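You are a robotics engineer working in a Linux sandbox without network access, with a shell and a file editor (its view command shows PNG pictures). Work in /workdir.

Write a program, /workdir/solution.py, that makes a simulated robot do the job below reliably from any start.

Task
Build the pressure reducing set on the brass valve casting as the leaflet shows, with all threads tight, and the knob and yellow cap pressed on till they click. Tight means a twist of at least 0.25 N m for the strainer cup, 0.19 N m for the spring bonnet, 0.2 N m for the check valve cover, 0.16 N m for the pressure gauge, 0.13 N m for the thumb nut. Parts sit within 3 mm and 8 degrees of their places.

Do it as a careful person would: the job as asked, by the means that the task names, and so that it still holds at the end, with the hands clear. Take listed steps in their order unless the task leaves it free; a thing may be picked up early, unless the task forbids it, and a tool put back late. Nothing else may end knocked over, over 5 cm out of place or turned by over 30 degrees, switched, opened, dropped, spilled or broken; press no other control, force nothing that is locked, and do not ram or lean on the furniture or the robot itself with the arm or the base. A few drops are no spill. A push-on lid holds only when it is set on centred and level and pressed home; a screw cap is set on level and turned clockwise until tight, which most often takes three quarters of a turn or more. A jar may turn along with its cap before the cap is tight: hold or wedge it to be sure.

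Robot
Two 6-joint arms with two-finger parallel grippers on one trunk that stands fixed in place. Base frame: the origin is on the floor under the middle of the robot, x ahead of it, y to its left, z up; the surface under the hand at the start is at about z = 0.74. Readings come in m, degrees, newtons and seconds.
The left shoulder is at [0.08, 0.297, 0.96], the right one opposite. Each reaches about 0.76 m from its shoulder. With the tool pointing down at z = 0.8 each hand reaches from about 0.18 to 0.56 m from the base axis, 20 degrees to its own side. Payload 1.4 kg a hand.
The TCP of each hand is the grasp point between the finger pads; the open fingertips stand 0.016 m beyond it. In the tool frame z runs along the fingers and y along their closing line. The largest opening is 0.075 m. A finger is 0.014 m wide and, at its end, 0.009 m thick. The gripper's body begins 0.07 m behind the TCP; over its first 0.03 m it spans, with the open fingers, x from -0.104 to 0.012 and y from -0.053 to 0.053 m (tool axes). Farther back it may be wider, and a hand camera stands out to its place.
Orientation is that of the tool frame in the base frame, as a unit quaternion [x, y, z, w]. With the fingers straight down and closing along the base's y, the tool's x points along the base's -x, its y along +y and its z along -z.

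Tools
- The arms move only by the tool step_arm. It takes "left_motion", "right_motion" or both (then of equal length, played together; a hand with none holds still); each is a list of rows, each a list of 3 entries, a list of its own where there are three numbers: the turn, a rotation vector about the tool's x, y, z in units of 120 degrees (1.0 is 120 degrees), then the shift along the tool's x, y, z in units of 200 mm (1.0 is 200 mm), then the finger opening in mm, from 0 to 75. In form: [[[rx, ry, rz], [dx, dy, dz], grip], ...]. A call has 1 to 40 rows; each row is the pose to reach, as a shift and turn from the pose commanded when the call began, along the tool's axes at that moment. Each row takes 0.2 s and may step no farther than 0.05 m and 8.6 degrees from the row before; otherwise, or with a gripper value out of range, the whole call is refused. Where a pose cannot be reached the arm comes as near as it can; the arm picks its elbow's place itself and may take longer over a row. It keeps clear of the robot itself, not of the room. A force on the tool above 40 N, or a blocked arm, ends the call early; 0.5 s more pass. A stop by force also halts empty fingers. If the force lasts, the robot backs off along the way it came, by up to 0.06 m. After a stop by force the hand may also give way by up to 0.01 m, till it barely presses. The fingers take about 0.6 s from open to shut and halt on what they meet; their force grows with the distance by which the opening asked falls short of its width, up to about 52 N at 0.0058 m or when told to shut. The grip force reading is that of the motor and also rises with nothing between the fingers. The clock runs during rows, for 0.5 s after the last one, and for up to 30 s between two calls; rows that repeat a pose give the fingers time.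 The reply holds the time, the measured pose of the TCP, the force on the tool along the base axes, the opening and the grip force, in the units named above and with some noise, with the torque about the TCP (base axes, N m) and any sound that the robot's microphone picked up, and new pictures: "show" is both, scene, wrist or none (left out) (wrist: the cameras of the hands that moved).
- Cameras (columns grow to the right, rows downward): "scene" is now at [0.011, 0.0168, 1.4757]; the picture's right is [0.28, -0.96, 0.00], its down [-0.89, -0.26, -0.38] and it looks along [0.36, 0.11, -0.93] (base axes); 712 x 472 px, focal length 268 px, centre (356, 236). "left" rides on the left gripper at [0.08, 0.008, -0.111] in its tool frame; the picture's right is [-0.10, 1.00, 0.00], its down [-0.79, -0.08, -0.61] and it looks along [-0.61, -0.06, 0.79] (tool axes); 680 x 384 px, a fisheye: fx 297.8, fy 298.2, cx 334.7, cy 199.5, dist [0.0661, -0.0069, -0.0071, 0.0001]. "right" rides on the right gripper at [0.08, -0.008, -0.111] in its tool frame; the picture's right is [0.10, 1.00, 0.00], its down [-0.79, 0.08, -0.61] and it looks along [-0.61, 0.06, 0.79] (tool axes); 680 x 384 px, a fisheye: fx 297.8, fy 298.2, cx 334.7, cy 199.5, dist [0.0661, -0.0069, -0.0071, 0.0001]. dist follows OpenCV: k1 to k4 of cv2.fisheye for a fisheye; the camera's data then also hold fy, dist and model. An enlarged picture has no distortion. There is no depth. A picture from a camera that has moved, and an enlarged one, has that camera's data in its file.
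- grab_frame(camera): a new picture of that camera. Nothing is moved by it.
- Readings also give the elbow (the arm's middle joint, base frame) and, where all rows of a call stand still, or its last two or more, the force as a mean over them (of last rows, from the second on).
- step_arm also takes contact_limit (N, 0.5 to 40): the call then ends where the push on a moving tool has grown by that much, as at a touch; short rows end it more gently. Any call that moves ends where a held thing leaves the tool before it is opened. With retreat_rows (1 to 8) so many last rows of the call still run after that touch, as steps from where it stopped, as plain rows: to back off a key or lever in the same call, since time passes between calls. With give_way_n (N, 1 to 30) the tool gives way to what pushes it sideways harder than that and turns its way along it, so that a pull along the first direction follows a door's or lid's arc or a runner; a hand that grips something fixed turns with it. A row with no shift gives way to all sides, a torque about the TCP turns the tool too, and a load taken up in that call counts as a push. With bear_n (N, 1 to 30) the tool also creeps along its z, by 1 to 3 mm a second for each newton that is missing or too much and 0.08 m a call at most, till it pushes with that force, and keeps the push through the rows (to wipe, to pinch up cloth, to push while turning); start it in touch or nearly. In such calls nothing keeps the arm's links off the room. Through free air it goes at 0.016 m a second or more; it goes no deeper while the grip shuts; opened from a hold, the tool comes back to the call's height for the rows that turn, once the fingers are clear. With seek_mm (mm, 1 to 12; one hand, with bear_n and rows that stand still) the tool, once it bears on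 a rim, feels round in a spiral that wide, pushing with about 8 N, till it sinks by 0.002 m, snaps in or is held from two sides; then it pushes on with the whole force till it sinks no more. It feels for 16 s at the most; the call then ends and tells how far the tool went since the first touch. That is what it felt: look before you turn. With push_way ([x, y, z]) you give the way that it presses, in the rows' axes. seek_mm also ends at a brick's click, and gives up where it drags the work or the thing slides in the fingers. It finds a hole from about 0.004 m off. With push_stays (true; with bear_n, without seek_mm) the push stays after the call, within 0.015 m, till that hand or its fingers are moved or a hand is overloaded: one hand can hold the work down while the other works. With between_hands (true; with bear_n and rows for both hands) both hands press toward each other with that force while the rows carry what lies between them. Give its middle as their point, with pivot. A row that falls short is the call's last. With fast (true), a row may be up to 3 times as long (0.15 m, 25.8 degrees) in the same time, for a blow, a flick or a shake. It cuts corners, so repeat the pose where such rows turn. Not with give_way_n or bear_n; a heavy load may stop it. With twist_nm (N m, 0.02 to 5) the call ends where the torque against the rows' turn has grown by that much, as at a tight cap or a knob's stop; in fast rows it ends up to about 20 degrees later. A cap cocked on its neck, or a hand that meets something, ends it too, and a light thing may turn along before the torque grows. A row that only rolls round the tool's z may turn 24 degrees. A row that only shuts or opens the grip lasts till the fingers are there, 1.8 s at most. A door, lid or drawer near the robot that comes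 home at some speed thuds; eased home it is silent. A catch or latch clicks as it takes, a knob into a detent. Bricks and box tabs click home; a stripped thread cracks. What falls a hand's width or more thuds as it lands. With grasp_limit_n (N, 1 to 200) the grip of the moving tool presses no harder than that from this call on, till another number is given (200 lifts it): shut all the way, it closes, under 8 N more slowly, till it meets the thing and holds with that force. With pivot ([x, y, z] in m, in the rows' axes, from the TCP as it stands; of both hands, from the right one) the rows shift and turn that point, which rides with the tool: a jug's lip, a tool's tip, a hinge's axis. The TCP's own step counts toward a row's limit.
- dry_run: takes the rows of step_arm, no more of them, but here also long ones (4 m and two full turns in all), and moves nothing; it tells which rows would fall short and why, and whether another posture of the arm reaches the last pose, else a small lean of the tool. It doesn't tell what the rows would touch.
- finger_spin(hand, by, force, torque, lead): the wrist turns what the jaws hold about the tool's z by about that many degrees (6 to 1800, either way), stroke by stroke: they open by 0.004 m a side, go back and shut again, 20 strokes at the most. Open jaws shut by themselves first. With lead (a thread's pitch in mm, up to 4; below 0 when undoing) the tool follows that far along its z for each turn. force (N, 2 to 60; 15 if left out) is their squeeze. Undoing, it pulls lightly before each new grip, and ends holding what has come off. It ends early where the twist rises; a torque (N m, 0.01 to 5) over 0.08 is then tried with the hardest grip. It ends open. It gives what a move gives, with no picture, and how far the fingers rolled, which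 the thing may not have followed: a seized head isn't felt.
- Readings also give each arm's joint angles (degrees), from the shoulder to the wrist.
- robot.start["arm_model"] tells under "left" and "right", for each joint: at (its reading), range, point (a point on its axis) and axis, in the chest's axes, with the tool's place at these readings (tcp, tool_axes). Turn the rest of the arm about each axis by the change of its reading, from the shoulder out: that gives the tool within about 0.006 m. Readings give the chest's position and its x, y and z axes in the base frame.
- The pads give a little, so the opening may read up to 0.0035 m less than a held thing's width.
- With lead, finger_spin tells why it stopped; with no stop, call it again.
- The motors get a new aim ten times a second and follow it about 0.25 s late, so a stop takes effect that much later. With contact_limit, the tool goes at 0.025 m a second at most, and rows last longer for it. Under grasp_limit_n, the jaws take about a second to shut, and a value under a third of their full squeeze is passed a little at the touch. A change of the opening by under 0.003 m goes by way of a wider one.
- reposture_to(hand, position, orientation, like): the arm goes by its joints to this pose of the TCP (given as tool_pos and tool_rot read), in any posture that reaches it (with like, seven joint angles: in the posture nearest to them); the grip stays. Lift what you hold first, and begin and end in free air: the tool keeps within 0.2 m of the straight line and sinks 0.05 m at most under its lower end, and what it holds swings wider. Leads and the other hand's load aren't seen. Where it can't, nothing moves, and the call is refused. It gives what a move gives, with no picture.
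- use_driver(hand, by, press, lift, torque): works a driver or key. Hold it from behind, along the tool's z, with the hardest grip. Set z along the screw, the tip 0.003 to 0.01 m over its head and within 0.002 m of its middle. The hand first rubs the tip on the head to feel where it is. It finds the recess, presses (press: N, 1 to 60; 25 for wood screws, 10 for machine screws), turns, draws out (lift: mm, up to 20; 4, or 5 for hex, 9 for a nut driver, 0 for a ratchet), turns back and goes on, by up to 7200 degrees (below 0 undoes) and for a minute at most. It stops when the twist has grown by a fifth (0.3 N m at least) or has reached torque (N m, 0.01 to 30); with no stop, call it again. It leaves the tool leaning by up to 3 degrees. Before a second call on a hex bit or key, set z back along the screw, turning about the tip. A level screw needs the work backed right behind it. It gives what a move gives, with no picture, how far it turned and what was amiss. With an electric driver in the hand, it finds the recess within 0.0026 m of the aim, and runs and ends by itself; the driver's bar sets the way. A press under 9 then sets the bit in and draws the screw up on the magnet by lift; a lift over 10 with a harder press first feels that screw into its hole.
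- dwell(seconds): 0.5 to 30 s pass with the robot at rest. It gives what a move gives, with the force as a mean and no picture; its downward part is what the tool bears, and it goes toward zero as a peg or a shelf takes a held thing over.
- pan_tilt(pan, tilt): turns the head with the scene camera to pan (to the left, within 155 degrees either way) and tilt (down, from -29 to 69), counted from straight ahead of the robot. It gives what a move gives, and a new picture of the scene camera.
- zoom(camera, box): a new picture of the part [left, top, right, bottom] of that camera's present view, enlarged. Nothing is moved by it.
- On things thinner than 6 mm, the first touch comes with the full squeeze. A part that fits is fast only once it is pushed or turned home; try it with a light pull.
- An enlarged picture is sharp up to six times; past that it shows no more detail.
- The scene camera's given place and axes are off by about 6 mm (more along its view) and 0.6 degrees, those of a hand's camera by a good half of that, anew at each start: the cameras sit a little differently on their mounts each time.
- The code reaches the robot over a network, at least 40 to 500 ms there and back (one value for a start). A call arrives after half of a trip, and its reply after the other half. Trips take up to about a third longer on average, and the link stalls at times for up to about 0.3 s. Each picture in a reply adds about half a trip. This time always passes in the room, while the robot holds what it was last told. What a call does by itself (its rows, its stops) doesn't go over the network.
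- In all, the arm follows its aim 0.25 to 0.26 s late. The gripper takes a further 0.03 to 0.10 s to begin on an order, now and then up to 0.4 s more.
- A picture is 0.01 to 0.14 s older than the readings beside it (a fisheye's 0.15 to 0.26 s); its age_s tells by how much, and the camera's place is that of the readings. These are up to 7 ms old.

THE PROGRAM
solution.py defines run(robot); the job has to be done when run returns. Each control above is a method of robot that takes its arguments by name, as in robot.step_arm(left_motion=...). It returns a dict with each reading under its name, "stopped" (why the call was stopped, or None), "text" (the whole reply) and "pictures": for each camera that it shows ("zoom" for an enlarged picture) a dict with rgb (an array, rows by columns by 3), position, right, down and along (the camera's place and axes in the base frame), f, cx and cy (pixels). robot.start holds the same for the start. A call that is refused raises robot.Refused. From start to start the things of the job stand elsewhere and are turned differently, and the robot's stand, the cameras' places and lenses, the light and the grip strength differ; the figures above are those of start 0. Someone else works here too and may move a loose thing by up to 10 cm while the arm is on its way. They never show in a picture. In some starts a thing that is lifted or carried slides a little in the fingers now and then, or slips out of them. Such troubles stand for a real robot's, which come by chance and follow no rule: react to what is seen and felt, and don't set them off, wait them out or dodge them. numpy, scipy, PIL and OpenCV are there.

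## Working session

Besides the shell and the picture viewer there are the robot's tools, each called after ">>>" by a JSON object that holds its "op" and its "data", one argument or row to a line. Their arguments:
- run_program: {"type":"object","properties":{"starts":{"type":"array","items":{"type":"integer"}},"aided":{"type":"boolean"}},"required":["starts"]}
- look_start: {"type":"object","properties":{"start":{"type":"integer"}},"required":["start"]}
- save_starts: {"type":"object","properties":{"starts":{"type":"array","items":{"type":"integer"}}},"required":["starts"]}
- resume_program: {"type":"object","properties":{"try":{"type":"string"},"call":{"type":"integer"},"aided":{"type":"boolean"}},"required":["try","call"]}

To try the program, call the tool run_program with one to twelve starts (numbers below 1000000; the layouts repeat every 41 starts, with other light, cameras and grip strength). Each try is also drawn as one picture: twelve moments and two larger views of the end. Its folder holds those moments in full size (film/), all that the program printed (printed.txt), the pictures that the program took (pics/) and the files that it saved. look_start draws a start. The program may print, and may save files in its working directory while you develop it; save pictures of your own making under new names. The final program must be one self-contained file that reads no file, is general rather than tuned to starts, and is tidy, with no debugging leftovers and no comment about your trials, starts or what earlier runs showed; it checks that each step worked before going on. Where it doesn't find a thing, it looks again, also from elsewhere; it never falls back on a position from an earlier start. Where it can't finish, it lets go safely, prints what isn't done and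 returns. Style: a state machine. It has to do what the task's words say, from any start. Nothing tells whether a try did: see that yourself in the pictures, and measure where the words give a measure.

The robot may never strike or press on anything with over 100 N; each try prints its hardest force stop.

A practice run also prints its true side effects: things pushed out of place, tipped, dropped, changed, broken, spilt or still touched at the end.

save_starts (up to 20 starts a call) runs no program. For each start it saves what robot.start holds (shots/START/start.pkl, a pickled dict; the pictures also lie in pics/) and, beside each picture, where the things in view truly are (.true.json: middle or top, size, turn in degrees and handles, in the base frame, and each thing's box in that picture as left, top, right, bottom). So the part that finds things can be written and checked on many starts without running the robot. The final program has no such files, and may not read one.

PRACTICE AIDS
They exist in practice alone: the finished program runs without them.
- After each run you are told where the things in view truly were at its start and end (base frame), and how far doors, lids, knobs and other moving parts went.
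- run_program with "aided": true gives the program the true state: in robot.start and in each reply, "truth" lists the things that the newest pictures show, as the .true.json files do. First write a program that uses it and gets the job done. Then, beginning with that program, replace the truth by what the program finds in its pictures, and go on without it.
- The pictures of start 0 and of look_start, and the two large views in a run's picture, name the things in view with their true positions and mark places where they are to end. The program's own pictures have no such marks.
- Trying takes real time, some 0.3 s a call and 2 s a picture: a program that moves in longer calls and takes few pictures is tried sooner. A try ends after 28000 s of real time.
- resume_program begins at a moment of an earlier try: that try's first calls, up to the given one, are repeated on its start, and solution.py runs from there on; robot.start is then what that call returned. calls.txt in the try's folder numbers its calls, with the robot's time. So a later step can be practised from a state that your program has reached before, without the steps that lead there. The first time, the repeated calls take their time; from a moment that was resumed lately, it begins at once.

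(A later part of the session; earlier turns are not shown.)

```bash
cd /workdir && cat src/j_scene.py
```

```text
# ---------------------------------------------------------------- where things are

PLAN_STEP = 0.7 * MM
NEAR_BODY = 0.33
YAW_STEP = 5 * DEG


class Scene:
    """What is known of the things on the bench.

    Which side of the lever is up shows only in a look across it, so that is kept in mind while it lies as expected.
    """

    def __init__(self, rig):
        self.rig, self.board, grid = rig, rig.board, rig.mat.grid
        frame = self.board.centre, rot_z(self.board.yaw)
        self.sockets = {name: part.carried(*frame) for name, part in SOCKETS.items()}
        self.loose = dict(self.sockets)
        self.pegs = [peg.carried(*frame) for peg in PEGS]
        self.fitted, self.reserved, self.ruled_out, self.used = [], [], [], []
        self.casting = self.leaflet = None
        self.side_known = True
        sideways = in_strips(self.board.to_local, grid)[..., 1]
        outside = in_strips(self.board.outside, grid)
        self.floor = np.where((sideways < WORK_AREA[1]) | (sideways > WORK_AREA[2]), TABLE_Z + 0.09,
                              np.where(outside < 0, BOARD_Z, TABLE_Z)).astype(np.float32)
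        self.floor[in_strips(BODY.distance, grid) < 0] = BODY.shape.corners[:, 2].max()
        on_mat = cv2.morphologyEx((rig.mat.weight > 0).astype(np.uint8), cv2.MORPH_CLOSE, np.ones((9, 9))) > 0
        self.flat = (outside < -3 * MM) | ((outside > 3 * MM) & on_mat & (in_strips(self.board.in_work_area, grid) > 0))

    def built(self, names=None):
        """The fitted parts, or those named, in their places on the casting."""
        return [KINDS[name].seated.carried(self.casting.p, self.casting.R) for name in self.fitted
                if names is None or name in names]

    def assembled(self):
        return Solid(assembly(*self.fitted), self.casting.p, self.casting.R)

    def casting_slid(self, shift):
        self.casting = Solid(CASTING, self.casting.p + at_height(shift, 0), self.casting.R)

    def solids(self, without=None):
        pegs = self.pegs
        if without in self.loose and KINDS[without].round:
            pegs = [peg for peg in pegs if norm((peg.middle - self.loose[without].p)[:2]) > 4 * MM]
        return [self.casting, *self.built(), *pegs, *[p for name, p in self.loose.items() if name != without]]

    def terrain(self, without=None):
        return Terrain(self.floor, self.solids(without))

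    def missing(self):
        return [kind for name, kind in KINDS.items() if name not in self.loose and name not in self.fitted]

    def socketed(self, name, part, eye):
        """A part as it was seen; one that is upright at its own rest lies on that, not on the board."""
        if name not in self.sockets or part.axis[2] < 0.99:
            return part
        sight, socket = eye - part.middle, self.sockets[name]
        raised = Solid(part.shape, part.p + sight / sight[2] * (socket.p[2] - part.p[2]), part.R)
        return raised if norm(raised.middle - socket.middle) < 15 * MM else part

    # ---- looking with the head

    def survey(self, wide, tiles):
        """Finds everything anew: first what is still where it was; after a false sighting, only what is plain."""
        middle = self.board.centre[1]
        evidence = Evidence(plan_view(wide, tiles, np.array([0.19, middle - 0.65, 0]),
                                      np.array([0.80, middle + 0.34, 0]), TABLE_Z, PLAN_STEP), self.board)
        if not self.leaflet:
            self.add_leaflet(evidence.find_leaflet())
        if self.leaflet:
            evidence.claim(self.leaflet)
        evidence.blank(in_strips(self.board.to_local, evidence.ground)[..., 0] > 0.33)
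        fits = [evidence.follow(self.assembled(), 24)] if self.casting else []
        if not fits or fits[0].quality < 0.3:
            fits.append(evidence.find_casting(assembly(*self.fitted)))
        seen = max(fits, key=lambda seen: seen.score)
        if seen.quality < 0.15:
            raise Trouble("the casting was not found")
        near = [tile for tile in tiles if tile.shows(tile.project(seen.solid.skin(6 * MM)[0])).any()]
        found = refine(seen.solid, near, [0.003, 0.003, 0], [0, 0, 0.02], (3, 2, 1, 0.6))[0]
        self.casting = Solid(CASTING, found.p, found.R)
        evidence.claim(found)
        for name, part in list(self.loose.items()):
            seen = evidence.confirm(part)
            if seen.quality > 0.25 or seen.shown < 0.4:
                evidence.claim(part)
            else:
                del self.loose[name]
        for solid in self.pegs + self.ruled_out:
            evidence.claim(solid)
        self.add_found(evidence, 0.55 if self.ruled_out else 0.22)

    def add_found(self, evidence, least):
        for name, seen in evidence.find(self.missing(), least).items():
            self.loose[name] = self.socketed(name, seen.solid, evidence.view.p)
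            self.side_known &= KINDS[name].round

    def add_leaflet(self, leaflet):
        if leaflet:
            self.leaflet, local = leaflet, in_strips(leaflet.local, self.rig.mat.grid)
            under = (local[..., 0] > -4 * MM) & (np.abs(local[..., 1]) < 0.218)
            self.floor[under] = TABLE_Z + np.clip(2.2 * local[under, 0] + 0.015, 0, 0.275)

    # ---- looking with a hand

    def evidence(self, arm, wide, view, point, span, known):
        """What a hand's pictures show round a point, less the robot and the known things."""
        evidence = Evidence(plan_view(wide, [view], point - span, point + span, point[2], PLAN_STEP), self.board)
        robot = [*fingers_at(*arm.pose, arm.width), Solid(PALM, *arm.pose), BODY]
        for solid in robot + [solid for solid in known if solid and norm(solid.middle - point) < solid.size + 2 * span]:
            evidence.claim(solid)
        return evidence

    def look_at(self, arm, kind):
        """Finds a loose part exactly, with the hand above where it is thought to be; None if it is not seen."""
        part, known = self.loose[kind.name], self.solids(kind.name)
        wide = self.rig.hand_view(arm.hand)[0]
        view = self.rig.hand_zoom(arm.hand, part.middle, part.size + 12 * MM)
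        edges = part.edges(view.p, 2 * MM)[0]
        before = [solid for solid in known if solid.hides(edges, view.p).mean() > 0.06]
        evidence = self.evidence(arm, wide, view, part.middle, 0.14, [self.leaflet, *before])
        seen = evidence.confirm(part, 6)
        on_peg = kind.name in SOCKETS and part.axis[2] > 0.99 and part.p[2] > BOARD_Z + 4 * MM
        if seen.quality < 0.25 or not on_peg:
            other = evidence.search(kind, evidence.view.project(seen.solid.middle), 8)
            seen = other if other.score > seen.score + 0.1 * abs(seen.score) else seen
        if seen.quality < 0.2 and seen.outline < 0.35:
            for solid in known:
                evidence.claim(solid)
            seen = evidence.find([kind], 0.35).get(kind.name, seen if seen.quality > 0.12 else None)
        if not seen or seen.shown < 0.35:
            return None
        level, fits = kind.round and abs(seen.solid.axis[2]) > 0.999, []
        ends = list(evidence.either_end(kind, seen))
        if not kind.round:
            self.side_known &= seen.solid.R[:, 0] @ part.R[:, 0] > 0.8
            ends = [max(ends, key=lambda end: end[0].solid.axis @ part.axis)] if self.side_known else ends
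        for end, trust in ends:
            solid, share = refine(self.socketed(kind.name, end.solid, view.p), [view], [0.003, 0.003, 0.0002],
                                  0 if level else [0.02, 0.02, 0.05], (2, 1.5, 1, 0.6),
                                  fingers_at(*arm.pose, arm.width) + before)
            fits.append((trust * end.score * share, solid))
        self.loose[kind.name] = max(fits, key=lambda fit: fit[0])[1]
        return self.loose[kind.name]

    def look_round(self, arm, point):
        """Looks for the missing parts near a point."""
        wide = self.rig.hand_view(arm.hand)[0]
        view = self.rig.hand_zoom(arm.hand, point, 0.1)
        self.add_found(self.evidence(arm, wide, view, point, 0.13, [self.leaflet, *self.solids()]), 0.4)

    def look_at_casting(self, arm, wide, point, others):
        """Finds the casting exactly, with the hand above a point of it; gives the picture."""
        view = self.rig.hand_zoom(arm.hand, point, 0.07)
        others = others + fingers_at(*arm.pose, arm.width)

        def fit(casting):
            built = [KINDS[name].seated.carried(casting.p, casting.R) for name in self.fitted]
            return refine(casting, [view], [0.003, 0.003, 0.0002], [0, 0, 0.02], (3, 2, 1, 0.6, 0.4), others + built)

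        casting, share = fit(self.casting)
        if share < 0.45:
            found = self.evidence(arm, wide, view, point, 0.2, others).follow(self.assembled(), 18).solid
            casting, share = max(fit(Solid(CASTING, found.p, found.R)), (casting, share), key=lambda pair: pair[1])
            was = 0
            while was + 0.03 < share < 0.55:
                starts = [casting.turned(point + casting.R[:, 0] * along, rot_z(turn * DEG))
                          for along in (-0.06, 0.06) for turn in (-2.5, 2.5)]
                was = share
                casting, share = max(*map(fit, starts), (casting, share), key=lambda pair: pair[1])
        if share < 0.22:
            raise Trouble("the casting is not where it was seen")
        self.casting = casting
        return view

    # ---- room on the bench

    def free_spots(self, terrain):
        """For each hand, the best places to put a part down: (cost, point)."""
        taken = terrain.things + Terrain(self.floor, self.reserved).things > 0
        level, free = (cv2.distanceTransform(mask.astype(np.uint8), cv2.DIST_L2, 3)[::8, ::8].ravel() * MM
                       for mask in (self.flat, ~grow(taken, 3) & (self.floor < BOARD_Z + MM)))
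        points = np.c_[self.rig.mat.grid[::8, ::8, :2].reshape(-1, 2), self.floor[::8, ::8].ravel()]
        cost = (np.interp(level, [0.012, 0.025, 0.04], [30, 3, 0]) + np.interp(free, [0.025, 0.045, 0.08], [30, 3, 0])
                + np.interp(points[:, 0], [0.2, 0.3, 0.4], [6, 2, 0]))
        cost += sum(4.0 * (norm(points - point) < 0.035) for point in self.used)
        reach = {hand: norm((points - base_of(hand))[:, :2]) for hand in SIDE}
        cost += np.interp(reach["right"], [0.44, 0.48, 0.52], [0, 2, 12])
        spots = {}
        for hand in SIDE:
            total = cost + np.interp(reach[hand], [0.2, 0.26, 0.43, 0.48, 0.53], [30, 0, 0, 2, 30])
            spots[hand] = []
            while len(spots[hand]) < 8 and total.min() < 25:
                best = points[total.argmin()]
                spots[hand].append((total.min(), best))
                total = np.where(norm(points - best) < 0.035, np.inf, total)
        return spots

    def settled(self, kind, part, lie):
        """Where a part that is let go comes to rest, in this one of its lies."""
        tilt = kind.lies[lie][0]
        R = rot_between(part.axis, np.cos(tilt) * UP + np.sin(tilt) * heading(azimuth(part.axis))) @ part.R
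        rested = Solid(kind.shape, part.middle - R @ part.local(part.middle), R)
        rested.p[2] += self.floor[cells_of(rested.middle)] - rested.skin(1.5 * MM)[0][:, 2].min()
        return rested

    def in_the_way(self, shift, margin=0.012):
        """The loose parts on the mat that the casting would come near if it slid this far."""
        skins = {name: part.skin(4 * MM)[0] for name, part in self.loose.items()
                 if norm(part.middle - self.casting.middle) < 0.22 + norm(shift)}
        return [name for name, skin in skins.items() if skin[:, 2].min() < BOARD_Z - 4 * MM
                and self.casting.distance(skin - np.outer([0.3, 0.55, 0.8, 1.1], shift)[:, None]).min() < margin]

    def casting_shift(self):
        """How the casting is to slide so that the right hand works well at all its ports; None if it need not."""
        ports = self.casting.at(np.outer(list(PORTS.values()), [MM, 0, 0]))
        skin, bench = self.casting.skin(6 * MM)[0] + UP * MM, Terrain(self.floor, [])
        feet, lever = skin[skin[:, 2] < TABLE_Z + 2 * MM], KINDS["stop lever"]
        turns = [(self.casting.R @ rot_z(np.pi) @ hold.R.T, hold.p) for _, hold in fitting_holds(lever, [0])]

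        def awkward(shift):
            reach = norm((ports + shift - base_of("right"))[:, :2])
            stem = self.casting.at([lever.port, 0, lever.mouth]) + shift
            return (np.max(np.interp(reach, [0.2, 0.25, 0.46, 0.49, 0.6], [6, 0, 0, 2, 35])
                           + np.interp((ports + shift)[:, 0], [0.22, 0.31], [7, 0]))
                    + min(20, *[strain(self.rig.arms["right"], stem - R @ p, R) for R, p in turns]))

        best, least = None, awkward(np.zeros(3)) - 2
        for way, length in itertools.product(range(0, 360, 15), np.arange(0.025, 0.24, 0.01)):
            shift = heading(way * DEG) * length
            cost = awkward(shift) + length / 0.04
            if (cost < least and self.board.in_work_area(feet + shift).all()
                    and all(bench.overlap(skin + shift * share, margin) < 0
                            for share, margin in ((1, 6 * MM), (0.7, 3 * MM), (0.4, 1.5 * MM)))):
                cost += 1.5 * len(self.in_the_way(shift))
                best, least = (shift, cost) if cost < least else (best, least)
        return best


class Site:
    """A part's place on the casting, and the room that the right hand has there."""

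    def __init__(self, scene, kind):
        self.scene, self.kind, self.arm = scene, kind, scene.rig.arms["right"]
        stack = [name for name in scene.fitted if KINDS[name].port == kind.port and name != kind.name]
        self.top = max([kind.mouth] + [KINDS[name].seat + KINDS[name].height for name in stack])
        pieces = [piece for piece, local in zip(scene.casting.pieces(), CASTING.pieces)
                  if abs(local.middle[0] - kind.port) > 4 * MM or local.size > 0.1]
        built = scene.built([name for name in KINDS if KINDS[name].port != kind.port])
        loose = [part for name, part in scene.loose.items() if name != kind.name]
        self.around = Terrain(scene.floor, pieces + built + loose)

    def at(self, z):
        return self.scene.casting.at([self.kind.port, 0, z])

    def part(self, z):
        """The part in its place with its foot at this height; a lever points away from the other ports."""
        return Solid(self.kind.shape, self.at(z), self.scene.casting.R @ rot_z(np.pi))

    def turn_for(self, held, yaw):
        """The tool's turn that stands the held part upright, and a lever along the casting."""
        R = tool_turn(yaw)
        R = rot_between(R @ held.axis, UP) @ R
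        if self.kind.round:
            return R
        return rot_z(azimuth(self.part(0).R[:, 0]) - azimuth(R @ held.R[:, 0])) @ R

    def best_hold(self):
        holds, width = fitting_holds(self.kind), fitting_width(self.kind)
        return min(holds, key=lambda option: self.kind.round or option[0] + self.plan(option[1], width)[0])[1]

    def room(self, p, R, width):
        """The cost of the tool's poses, for want of reach or room."""
        room, cloud = strain(self.arm, p, R), gripper_cloud(round(width), round(width) + 8)
        for k in np.flatnonzero(np.isfinite(room)):
            reached = room[k] < 1 or self.arm.reaches(p[k], R[k], DEG)
            room[k] += self.around.crowding(placed(cloud, p[k], R[k])) if reached else np.inf
        if self.at(0)[0] < NEAR_BODY + 0.03 and np.isfinite(room).any():
            q = inverse("right", p, R) - self.arm.model.x[:6]
            order = np.flatnonzero(np.isfinite(room))
            order = order[np.argsort(q[order, 5])]
            room[order[np.repeat(grow(self.arm.blocked(q[order[::2]])[None], 3)[0], 2)[:len(order)]]] = np.inf
        return room

    def plan(self, held, width):
        """Gives the cost and yaw of the best stance, and how far the tool can turn from there, on and back."""
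        kind, arm = self.kind, self.arm
        yaws = np.arange(-np.pi, np.pi, YAW_STEP) if kind.round else np.zeros(1)
        R = np.array([self.turn_for(held, yaw) for yaw in yaws])
        p = self.at(kind.seat if kind.fix else kind.start) - R @ held.p
        room = self.room(p, R, width)
        cost = room + np.minimum(strain(arm, p + UP * (self.top - kind.start + 0.01), R), 8)
        cost += 3 * blocked_view(self.around, arm, p + UP * 0.03, R, self.at(kind.mouth + 4 * MM))
        free = room < max(4.5, room.min() + 2)
        back, on = (np.array([np.argmin(np.r_[free[(k + way * np.arange(1, 46)) % len(yaws)], False])
                              for k in range(len(yaws))]) for way in (1, -1))
        if kind.fix == "screw":
            cost += np.where(back + on < 5, np.inf, 40 / (back + on + 1) + 3 * np.exp(-on / 12))
        best = cost.argmin()
        return cost[best], yaws[best], -on[best] * YAW_STEP, back[best] * YAW_STEP
```

```bash
cd /workdir && ls runs/036_start125 && cat runs/036_start125/printed.txt | cut -c1-200 | head -40; ls runs/036_start125/pics | wc -l; ls runs/036_start125/pics | tail -60 | tr '\n' ' '; cat runs/036_start66/printed.txt | cut -c1-200; cat runs/036_start206/printed.txt | cut -c1-200
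```

```text
calls.txt
film
film.png
pics
printed.txt
solution.py
Setback in fetch: the spring plate is not where it was seen
Setback in fetch: the spring plate is not where it was seen
Setback in fetch: the spring plate is not where it was seen
Setback in fetch: the spring plate is not where it was seen
Setback in fetch: the spring plate is not where it was seen
Setback in fetch: the spring plate is not where it was seen
Setback in fetch: the spring plate is not where it was seen
Setback in fetch: the spring plate is not where it was seen
Not done: spring plate, spring bonnet, setting knob, fibre washer, check valve, check valve cover, test point cap, pressure gauge, stop lever, thumb nut
500
850_zoom.json 850_zoom.png 855_left.json 855_left.png 857_zoom.json 857_zoom.png 860_left.json 860_left.png 862_zoom.json 862_zoom.png 867_right.json 867_right.png 869_zoom.json 869_zoom.png 874_right.json 874_right.png 876_zoom.json 876_zoom.png 882_scene.json 882_scene.png 883_zoom.json 883_zoom.png 884_zoom.json 884_zoom.png 885_zoom.json 885_zoom.png 886_zoom.json 886_zoom.png 887_zoom.json 887_zoom.png 888_zoom.json 888_zoom.png 889_zoom.json 889_zoom.png 890_zoom.json 890_zoom.png 891_zoom.json 891_zoom.png 892_zoom.json 892_zoom.png 893_zoom.json 893_zoom.png 894_zoom.json 894_zoom.png 899_left.json 899_left.png 901_zoom.json 901_zoom.png 904_left.json 904_left.png 906_zoom.json 906_zoom.png 911_right.json 911_right.png 913_zoom.json 913_zoom.png 918_right.json 918_right.png 920_zoom.json 920_zoom.png Setback in check: the casting is not where it was seen
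Setback in fit: there is no room to fit the test point cap
Setback in fit: there is no room to fit the test point cap
Setback in fit: there is no room to fit the test point cap
Setback in fit: there is no room to fit the test point cap
Setback in fit: there is no room to fit the test point cap
Setback in fit: there is no room to fit the test point cap
Setback in fit: there is no room to fit the test point cap
Setback in fit: there is no room to fit the test point cap
Not done: test point cap, pressure gauge, stop lever, thumb nut
Setback in check: the casting is not where it was seen
Setback in clear_away: no way was found to take the thumb nut as it lay
Setback in check: the fibre washer is not seen to be in its place
Setback in fit: there is no room to fit the test point cap
Setback in fit: there is no room to fit the test point cap
Setback in fit: there is no room to fit the test point cap
Setback in fit: there is no room to fit the test point cap
Setback in fit: there is no room to fit the test point cap
Setback in fit: there is no room to fit the test point cap
Setback in fit: there is no room to fit the test point cap
Setback in fit: there is no room to fit the test point cap
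Not done: test point cap, pressure gauge, stop lever, thumb nut
```

```bash
cd /workdir && cat src/k_hands.py
```

```text
# ---------------------------------------------------------------- taking and putting down

class Handling:
    """Carries parts about the bench; the part in a hand is kept in that hand's tool frame."""

    def __init__(self, rig, scene):
        self.rig, self.scene, self.right = rig, scene, rig.arms["right"]
        self.arm = self.kind = self.held = self.taken = None
        self.width, self.lie, self.spurned = 0.0, 0, []

    # ---- moving

    def carried(self):
        return self.held.carried(*self.arm.pose)

    def holds(self, arm):
        return self.held is not None and arm is self.arm

    def bulk(self, arm):
        cloud = gripper_cloud(0, int(max(arm.width, arm.grip) / 5 + 1) * 5)[::3]
        return np.r_[cloud, self.held.skin(4 * MM)[0]] if self.holds(arm) else cloud

    def travel(self, arm, p, R, grip=None):
        """Rises, crosses above everything in the way, and comes down to a pose."""
        terrain, cloud, (start_p, start_R) = self.scene.terrain(), self.bulk(arm), arm.pose
        raised = min(start_p[2], p[2])

        def over(point, turn, z):
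            return arm.solve_near(above(point, turn, max(z - point[2], 0)), turn)

        for _ in range(8):
            level = raised
            first, last = over(start_p, start_R, level), over(p, R, level)
            crossing = np.linspace(first, last, int(np.abs(last - first).max() / (6 * DEG)) + 2)
            points, turns = map(np.array, zip(*[arm.model.pose(q, arm.play) for q in crossing]))
            need = terrain.overlap(placed(cloud, points, turns), 16 * MM)
            if need.max() < 0:
                break
            raised = np.max((np.maximum(points[:, 2], level) + need)[need >= 0]) + 4 * MM
        path = [over(start_p, start_R, z) for z in np.arange(start_p[2], level, 0.025)[1:]]
        path += [first, last] if level > start_p[2] else [last]
        self.follow(arm, path, fast=not self.holds(arm), grip=grip)
        if level > p[2]:
            self.follow(arm, [over(p, R, z) for z in np.linspace(level, p[2], int((level - p[2]) / 0.03) + 2)[1:]])

    def follow(self, arm, path, **options):
        """Follows a path through free air."""
        reply = arm.play_path(path, **options)
        if "left the tool" in (reply["stopped"] or ""):
            arm.rest()
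            self.check_hold(arm)
            reply = arm.play_path(path[np.argmin(norm(np.array(path) - arm.q)):], **options)
        self.check_hold(arm)
        if reply["stopped"]:
            raise Trouble(f"the {arm.hand} arm was stopped: {reply['stopped']}")
        if np.abs(arm.q - path[-1]).max() > 9 * DEG:
            raise Trouble(f"the {arm.hand} arm fell short")

    def lost(self):
        return self.held is not None and self.arm.width < 4

    def check_hold(self, arm):
        if arm is self.arm and self.lost():
            self.held = None
            raise Trouble(f"the {self.kind.name} slipped out of the fingers")

    def shift(self, arm, p, R, step=0.02):
        self.follow(arm, arm.line(p, R, step))

    def rise(self, arm, by):
        p, R = arm.pose
        self.follow(arm, [arm.solve_near(above(p, R, z), R) for z in np.linspace(0, by, int(by / 0.012) + 3)[1:]])

    def retire(self, hand):
        arm = self.rig.arms[hand]
        if norm(arm.pose[0] - HOME[hand]) > 0.03:
            self.travel(arm, HOME[hand], tool_turn(0))

    def make_way(self, hand, point):
        """Sends the other arm home if it is near where this hand is going."""
        other = "left" if hand == "right" else "right"
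        there = self.rig.arms[other].pose[0]
        if norm((there - point)[:2]) < 0.36 or there[1] * SIDE[other] < 0.15:
            self.retire(other)

    def go_to(self, stance, height, grip=None):
        """Travels to above a stance; it stays spurned if that fails."""
        self.make_way(stance.arm.hand, stance.p)
        self.spurned.append(stance)
        self.travel(stance.arm, above(stance.p, stance.R, height), stance.R, grip)
        self.spurned.pop()

    def reachable(self, stances):
        """Those of the stances that the arm reaches, clear of the robot's own body, and that have not failed."""
        shunned = [(stance, 0.03, 14 * DEG) for stance in self.spurned]
        for stance in stances:
            arm, p, R = stance.arm, stance.p, stance.R
            if any(other.arm is arm and norm(p - other.p) < shift and norm(rotvec(R @ other.R.T)) < turn
                   for other, shift, turn in shunned):
                continue
            near = p[0] < NEAR_BODY
            try:
                postures = [arm.solve_near(above(p, R, z) - AHEAD * 3 * MM, R)
                            for z in (np.linspace(0.13, 0, 11) if near else [0.07])]
                postures += [arm.solve(above(p, R, z), R) for z in (0.01, 0)]
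            except Trouble:
                continue
            if near:
                self.make_way(arm.hand, p)
            if near and arm.blocked(postures).any():
                shunned.append((stance, 0.012, 5 * DEG))
            else:
                yield stance

    # ---- looking

    def survey(self):
        """Looks over the bench with the head, and with the hands for any part that the head does not see."""
        for hand in SIDE:
            self.retire(hand)
        self.scene.survey(*self.rig.head_views())

    def search(self):
        """Looks for the missing parts with the hands' cameras, first where the robot hides the bench."""
        board = self.scene.board
        for x, y in itertools.product(np.arange(-0.15, 0.31, 0.15), np.arange(0.25, -0.6, -0.16)):
            if not self.scene.missing():
                break
            self.scene.ruled_out.clear()
            point = at_height(board.to_world([x, y, 0]), BOARD_Z)
            hand = "left" if point[1] > 0 else "right"
            arm, R = self.rig.arms[hand], tool_turn(90 * DEG * SIDE[hand] * np.sign(abs(point[1]) - 0.3))
            self.make_way(hand, point)
            self.travel(arm, np.array([np.clip(point[0], 0.3, 0.45), point[1], 0.93]), R, grip=OPEN)
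            self.scene.look_round(arm, point)

    def look_from_aside(self, kind, liked):
        """Looks for a part from farther off, clear of all else and across a lever; rather with the liked arm."""
        part, terrain, options = self.scene.loose[kind.name], self.scene.terrain(kind.name), []
        target = part.middle + UP * 5 * MM

        def crowding(arm, p, R):
            yield terrain.crowding(placed(gripper_cloud(0, 75), p - UP * 0.02, R)), Stance(arm, p, R, 0, OPEN)

        for arm, pitch, distance in itertools.product(self.rig.arms.values(), (0, 20, -20, -35), (0.12, 0.17)):
            R = np.array([tool_turn(yaw * DEG, pitch * DEG) for yaw in range(0, 360, 15)])
            p = target - R[:, :, 2] * distance
            costs = strain(arm, p, R) + abs(pitch) / 20 + 20 * distance + 3 * (arm is not liked)
            costs += 12 * blocked_view(terrain, arm, p, R, target)
            if not kind.round:
                sight = part.local(p + R @ arm.mount_p) - part.local(target)
                costs += 20 * np.maximum(0.65 - np.abs(sight[:, 1]) / norm(sight), 0)
            options += [(cost, partial(crowding, arm, *pose)) for cost, *pose in zip(costs, p, R)]
        stance = next(self.reachable(best_first(options)), None)
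        if stance:
            self.go_to(stance, 0, grip=OPEN)
        found = stance and self.scene.look_at(stance.arm, kind)
        if not found:
            self.scene.ruled_out.append(self.scene.loose.pop(kind.name))
            raise Trouble(f"the {kind.name} is not where it was seen")
        return found

    def look_at_held(self):
        """Finds how the part lies in the fingers; tells how well the picture bears that out."""
        arm, (p, R) = self.arm, self.arm.pose
        taken, fingers, fits = self.taken.carried(p, R), fingers_at(p, R, arm.width), []
        view = self.rig.hand_zoom(arm.hand, taken.middle, taken.size + 10 * MM)
        for slide, tilt in ((0, 0), (3, 0), (6, 0), (0, 8), (0, -8), (3, 16), (3, -16), (10, 0)):
            guess = self.taken.carried(p + R[:, 2] * slide * MM, R @ rot([0, tilt * DEG, 0]))
            fits.append(refine(guess, [view], np.array([2, 0.3, 1.5]) * MM, [0.01, 0.06, 0.01],
                               (3, 2, 1, 0.6, 0.4), fingers, R))
            if len(fits) > 2 and max(share for _, share in fits) > max(0.5, 0.8 * self.kind.plain):
                break
        part, share = max(fits, key=lambda fit: fit[1] + 0.09 * (fit is fits[0]))
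        sight, sunk = part.middle - view.p, (part.middle - taken.middle) @ R[:, 2]
        drift = sight / (sight @ R[:, 2]) * np.clip(sunk, -2 * MM, 1.5 * MM)
        self.held = Solid(part.shape, part.p - drift, part.R).relative(p, R)
        return share

    # ---- planning

    def final_grasp(self, kind):
        """A grasp by which the right hand can fit the part, if there is one as it stands."""
        part = self.scene.loose[kind.name]
        if part.axis[2] < np.cos(6 * DEG):
            return None
        search = GraspSearch(kind, part, self.scene.terrain(kind.name))
        return next(self.reachable(search.for_fitting(self.right, Site(self.scene, kind).best_hold())), None)

    def plan_transfer(self, kind, terrain):
        """A grasp that leaves the part better to take: more upright, freer or nearer.

        Gives the grasp and the lie in which the part is then to rest, or None.
        """
        part = self.scene.loose[kind.name]
        search, spots = GraspSearch(kind, part, terrain), self.scene.free_spots(terrain)
        for lie in range(np.argmin([abs(tilt - angle_between(part.axis, UP)) for tilt, _ in kind.lies]) + 1):
            grasps, hopeless = search.for_turning(self.rig.arms.values(), lie), set()
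            for grasp in self.reachable(g for g in grasps if (g.arm, g.lean) not in hopeless):
                held = part.relative(grasp.p, grasp.R)
                if next(best_first(places(kind, grasp.arm, held, grasp.width, lie, terrain, spots)), None):
                    return grasp, lie
                hopeless.add((grasp.arm, grasp.lean))
        return None

    def best_place(self):
        """Where to put down the part in the hand, so that it is good to take from there."""
        kind, terrain, hold = self.kind, self.scene.terrain(), Site(self.scene, self.kind).best_hold()

        def afterwards(p, R):
            return 0 if kind.round else np.minimum(strain(self.right, p - R @ hold.R.T @ hold.p, R @ hold.R.T), 10)

        def next_cost(place):
            part = self.scene.settled(kind, self.held.carried(place.p, place.R), self.lie)
            search, arms = GraspSearch(kind, part, terrain), self.rig.arms.values()
            ways = [search.for_turning(arms, lie) for lie in range(self.lie)] or [search.for_fitting(self.right, hold)]
            return min([30] + [grasp.cost for way in ways for grasp in itertools.islice(way, 1)])

        options = best_first(places(kind, self.arm, self.held, self.width, self.lie, terrain,
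                                    self.scene.free_spots(terrain), afterwards))
        rated = []
        for place in itertools.islice(options, 60):
            if len(rated) > 8 and place.cost + (8 if self.lie else 1) > min(rated, key=lambda pair: pair[0])[0]:
                break
            rated.append((place.cost + next_cost(place), place))
        return next(self.reachable(itertools.chain(best_first(rated, 99), options)), None)

    # ---- doing

    def pick(self, kind, grasp):
        """Takes a part; gives False where it lies so otherwise than thought that a new plan is needed."""
        arm, part = grasp.arm, self.scene.loose[kind.name]
        height = self.clearance(part, grasp.p) + 22 * MM
        self.go_to(grasp, height, grasp.opening)
        found = self.scene.look_at(arm, kind)
        if not found:
            found = self.look_from_aside(kind, arm)
            self.go_to(grasp, height, grasp.opening)
            self.rig.hand_view(arm.hand)
        if kind.round:
            found = Solid(found.shape, found.p, rot_between(part.axis, found.axis) @ part.R)
        if norm(found.middle - part.middle) > 7 * MM or norm(rotvec(found.R @ part.R.T)) > 12 * DEG:
            return False
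        p, R = found.at(part.local(grasp.p)), found.R @ part.R.T @ grasp.R
        self.spurned.append(grasp)
        self.close_on(kind, found, Stance(arm, p, R, grasp.width, grasp.opening))
        self.spurned.pop()
        del self.scene.loose[kind.name]
        self.follow(arm, [arm.solve_near(above(p, R, z), R) for z in (0.008, 0.018, 0.03)])
        return True

    @staticmethod
    def clearance(part, p):
        """How far the hand must rise from a point for its fingertips to clear a part."""
        return max(part.skin(3 * MM)[0][:, 2].max() + FINGERTIP - p[2], 0)

    def close_on(self, kind, part, grasp):
        """Comes down from just above a part and grips it; a thin one a little deeper."""
        arm, R, height = grasp.arm, grasp.R, self.clearance(part, grasp.p)
        p = grasp.p - UP * 1.5 * MM * (kind.height < 5 * MM)
        arm.creep(arm.solve_near(above(p, R, height + 6 * MM), R))
        if height > 8 * MM:
            self.shift(arm, above(p, R, 6 * MM), R, 0.012)
        arm.approach(above(p, R, 2.5 * MM), R, (1, 1, 2.5))
        arm.approach(p, R, (2, 2, 1.5))
        if norm(arm.pose[0] - p) > 5 * MM:
            raise Trouble(f"the fingers did not get down to the {kind.name}")
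        arm.relax()
        arm.stay(grip=0)
        if not -4.5 < arm.width - grasp.width < 3:
            arm.stay(grip=max(grasp.opening, arm.width + 6))
            raise Trouble(f"the fingers did not close on the {kind.name} as they should")
        self.arm, self.kind, self.width, self.lie = arm, kind, grasp.width, 0
        held = part.relative(*arm.pose)
        held.p[1] -= held.at(part.local(p))[1]
        if abs(held.axis[1]) < 0.7:
            held = held.turned(held.middle, rot_between(held.axis, unit(held.axis * [1, 0, 1])))
        self.held = self.taken = held

    def pivoted(self):
        """Whether a part held aslant is seen to have turned in the fingers."""
        was = self.held
        if abs(was.axis[0]) > 0.17 and self.look_at_held() > 0.4 and angle_between(was.axis, self.held.axis) > 6 * DEG:
            return True
        self.held = was
        return False

    def put_down(self):
        arm, kind = self.arm, self.kind
        for again in (False, True):
            place = self.best_place()
            if not place:
                raise Trouble(f"no place was found for the {kind.name}")
            self.go_to(place, 0.025)
            self.rig.hand_view(arm.hand)
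            if again or not self.pivoted():
                break
        self.shift(arm, place.p + UP * 5 * MM, place.R)
        arm.move(place.p - UP * 5 * MM, place.R, step=0.004, contact_limit=5)
        self.check_hold(arm)
        part = self.carried()
        self.scene.loose[kind.name] = self.scene.settled(kind, part, self.lie)
        self.scene.used.append(self.scene.loose[kind.name].middle)
        self.release(place.opening, part.skin(3 * MM)[0][:, 2].max())

    def release(self, opening, top):
        """Opens the fingers, but not so far that they wedge, and lifts them clear of a height."""
        self.arm.stay(2, grip=opening)
        if self.arm.width < opening - 2.5:
            self.arm.stay(grip=max(self.arm.width - 2, self.width + 1))
        self.held = None
        self.rise(self.arm, max(top + FINGERTIP - self.arm.pose[0][2], 0) + 0.02)

    def hemming(self, kind):
        """The loose parts that stand where the gripper would take this one if it lay alone."""
        scene = self.scene
        others = {name: part for name, part in scene.loose.items() if name != kind.name}
        plan = self.plan_transfer(kind, Terrain(scene.floor, [scene.casting, *scene.built()]))
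        if plan:
            cloud = placed(gripper_cloud(plan[0].width, plan[0].opening), plan[0].p, plan[0].R)
            for name in sorted(others, key=lambda name: others[name].distance(cloud).min()):
                if Terrain(np.float32(0), [others[name]]).overlap(cloud, 6 * MM) > 0:
                    yield KINDS[name]

    def transfer(self, kind):
        """Moves a part to a better place; where others hem it in, moves one of them instead."""
        for moved in itertools.chain([kind], self.hemming(kind)):
            plan = self.plan_transfer(moved, self.scene.terrain(moved.name))
            if plan:
                if self.pick(moved, plan[0]):
                    self.lie = plan[1]
                    self.put_down()
                return
        self.spurned.clear()
        if self.scene.casting.distance(self.look_from_aside(kind, self.right).skin(3 * MM)[0]).min() < 15 * MM:
            self.push_casting(self.scene.loose[kind.name])
        raise Trouble(f"no way was found to take the {kind.name} as it lay")

    # ---- moving the casting

    def drag(self, arm, R, shift):
        """Moves the tool level by so much against the casting's friction."""
        start, pull = arm.pose[0], np.zeros(3)
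        for _ in range(32):
            gap = (start + shift - arm.pose[0]) * [1, 1, 0]
            if gap @ unit(shift) < 3 * MM or norm(pull) > norm(shift) + 0.05:
                break
            pull += unit(gap) * min(0.7 * norm(gap), 0.012)
            if arm.play_path([arm.solve_near(start + pull, R)])["stopped"]:
                break
        arm.relax()
        self.scene.casting_slid(arm.pose[0] - start)

    def slide_casting(self, shift):
        """Takes the bare casting by one of its bosses and slides it over the mat."""
        arm, scene, casting, terrain, options = self.right, self.scene, self.scene.casting, self.scene.terrain(), []

        def crowding(p, R, width):
            cloud = placed(gripper_cloud(width + 14, width + 14), p, R)
            yield terrain.crowding(cloud), Stance(arm, p, R, width, width + 14)

        for (name, width), lean in itertools.product(BOSSES.items(), (0, 20, -20, -35)):
            R = casting.R @ np.array([tool_turn(yaw * DEG, lean * DEG) for yaw in range(0, 360, 10)])
            p = casting.at([PORTS[name] * MM, 0, 38 * MM]) - R[:, :, 2] * FINGERTIP
            costs = strain(arm, p, R) + strain(arm, p + shift, R) + 12 * np.abs(R[:, :, 1] @ casting.R[:, 0])
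            costs += abs(lean) / 10 + abs(PORTS[name]) * (0.02 + 0.08 * abs(unit(shift) @ casting.R[:, 1]))
            options += [(cost, partial(crowding, *pose, width)) for cost, *pose in zip(costs, p, R)]
        grasp = next(self.reachable(best_first(options)), None)
        if not grasp:
            raise Trouble("no way was found to take the casting")
        self.go_to(grasp, 0.055, grasp.opening)
        scene.look_at_casting(arm, self.rig.hand_view("right")[0], grasp.p, [])
        self.shift(arm, scene.casting.at(casting.local(grasp.p)), grasp.R, 0.012)
        arm.stay(grip=0)
        self.drag(arm, grasp.R, shift)
        arm.stay(2, grip=grasp.opening + 6)
        self.rise(arm, 0.06)

    def push_casting(self, part):
        """Pushes the casting away from a part that lies against it, with the shut fingers."""
        casting, terrain, options = self.scene.casting, self.scene.terrain(), []
        along, side, _ = casting.local(part.middle)
        way = -np.sign(side) * casting.R[:, 1]

        def crowding(arm, p, R):
            cloud = placed(gripper_cloud(0, 0), p + np.outer([-0.005, 0.005], way), R).reshape(-1, 3)
            yield terrain.crowding(cloud), Stance(arm, p, R, 0, 0)

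        stations = np.arange(-0.15, 0.151, 0.01)
        for arm, station, pitch in itertools.product(self.rig.arms.values(), stations, (0, 20, -20)):
            R = np.array([tool_turn(yaw * DEG, pitch * DEG) for yaw in range(0, 360, 15)])
            p = casting.at([station, np.sign(side) * 0.036, 0.014]) - R[:, :, 2] * FINGERTIP
            costs = strain(arm, p, R) + strain(arm, p + 0.06 * way, R) + abs(station - along) / 0.01 + abs(pitch) / 20
            options += [(cost, partial(crowding, arm, *pose)) for cost, *pose in zip(costs, p, R)]
        stance = next(self.reachable(best_first(options, 20)), None)
        if stance:
            self.go_to(stance, 0.09, grip=0)
            self.rig.hand_view(stance.arm.hand)
            self.shift(stance.arm, stance.p, stance.R, 0.012)
            self.drag(stance.arm, stance.R, 0.04 * way)
            self.shift(stance.arm, stance.arm.pose[0] - 8 * MM * way, stance.R)
            self.rise(stance.arm, 0.1)
```

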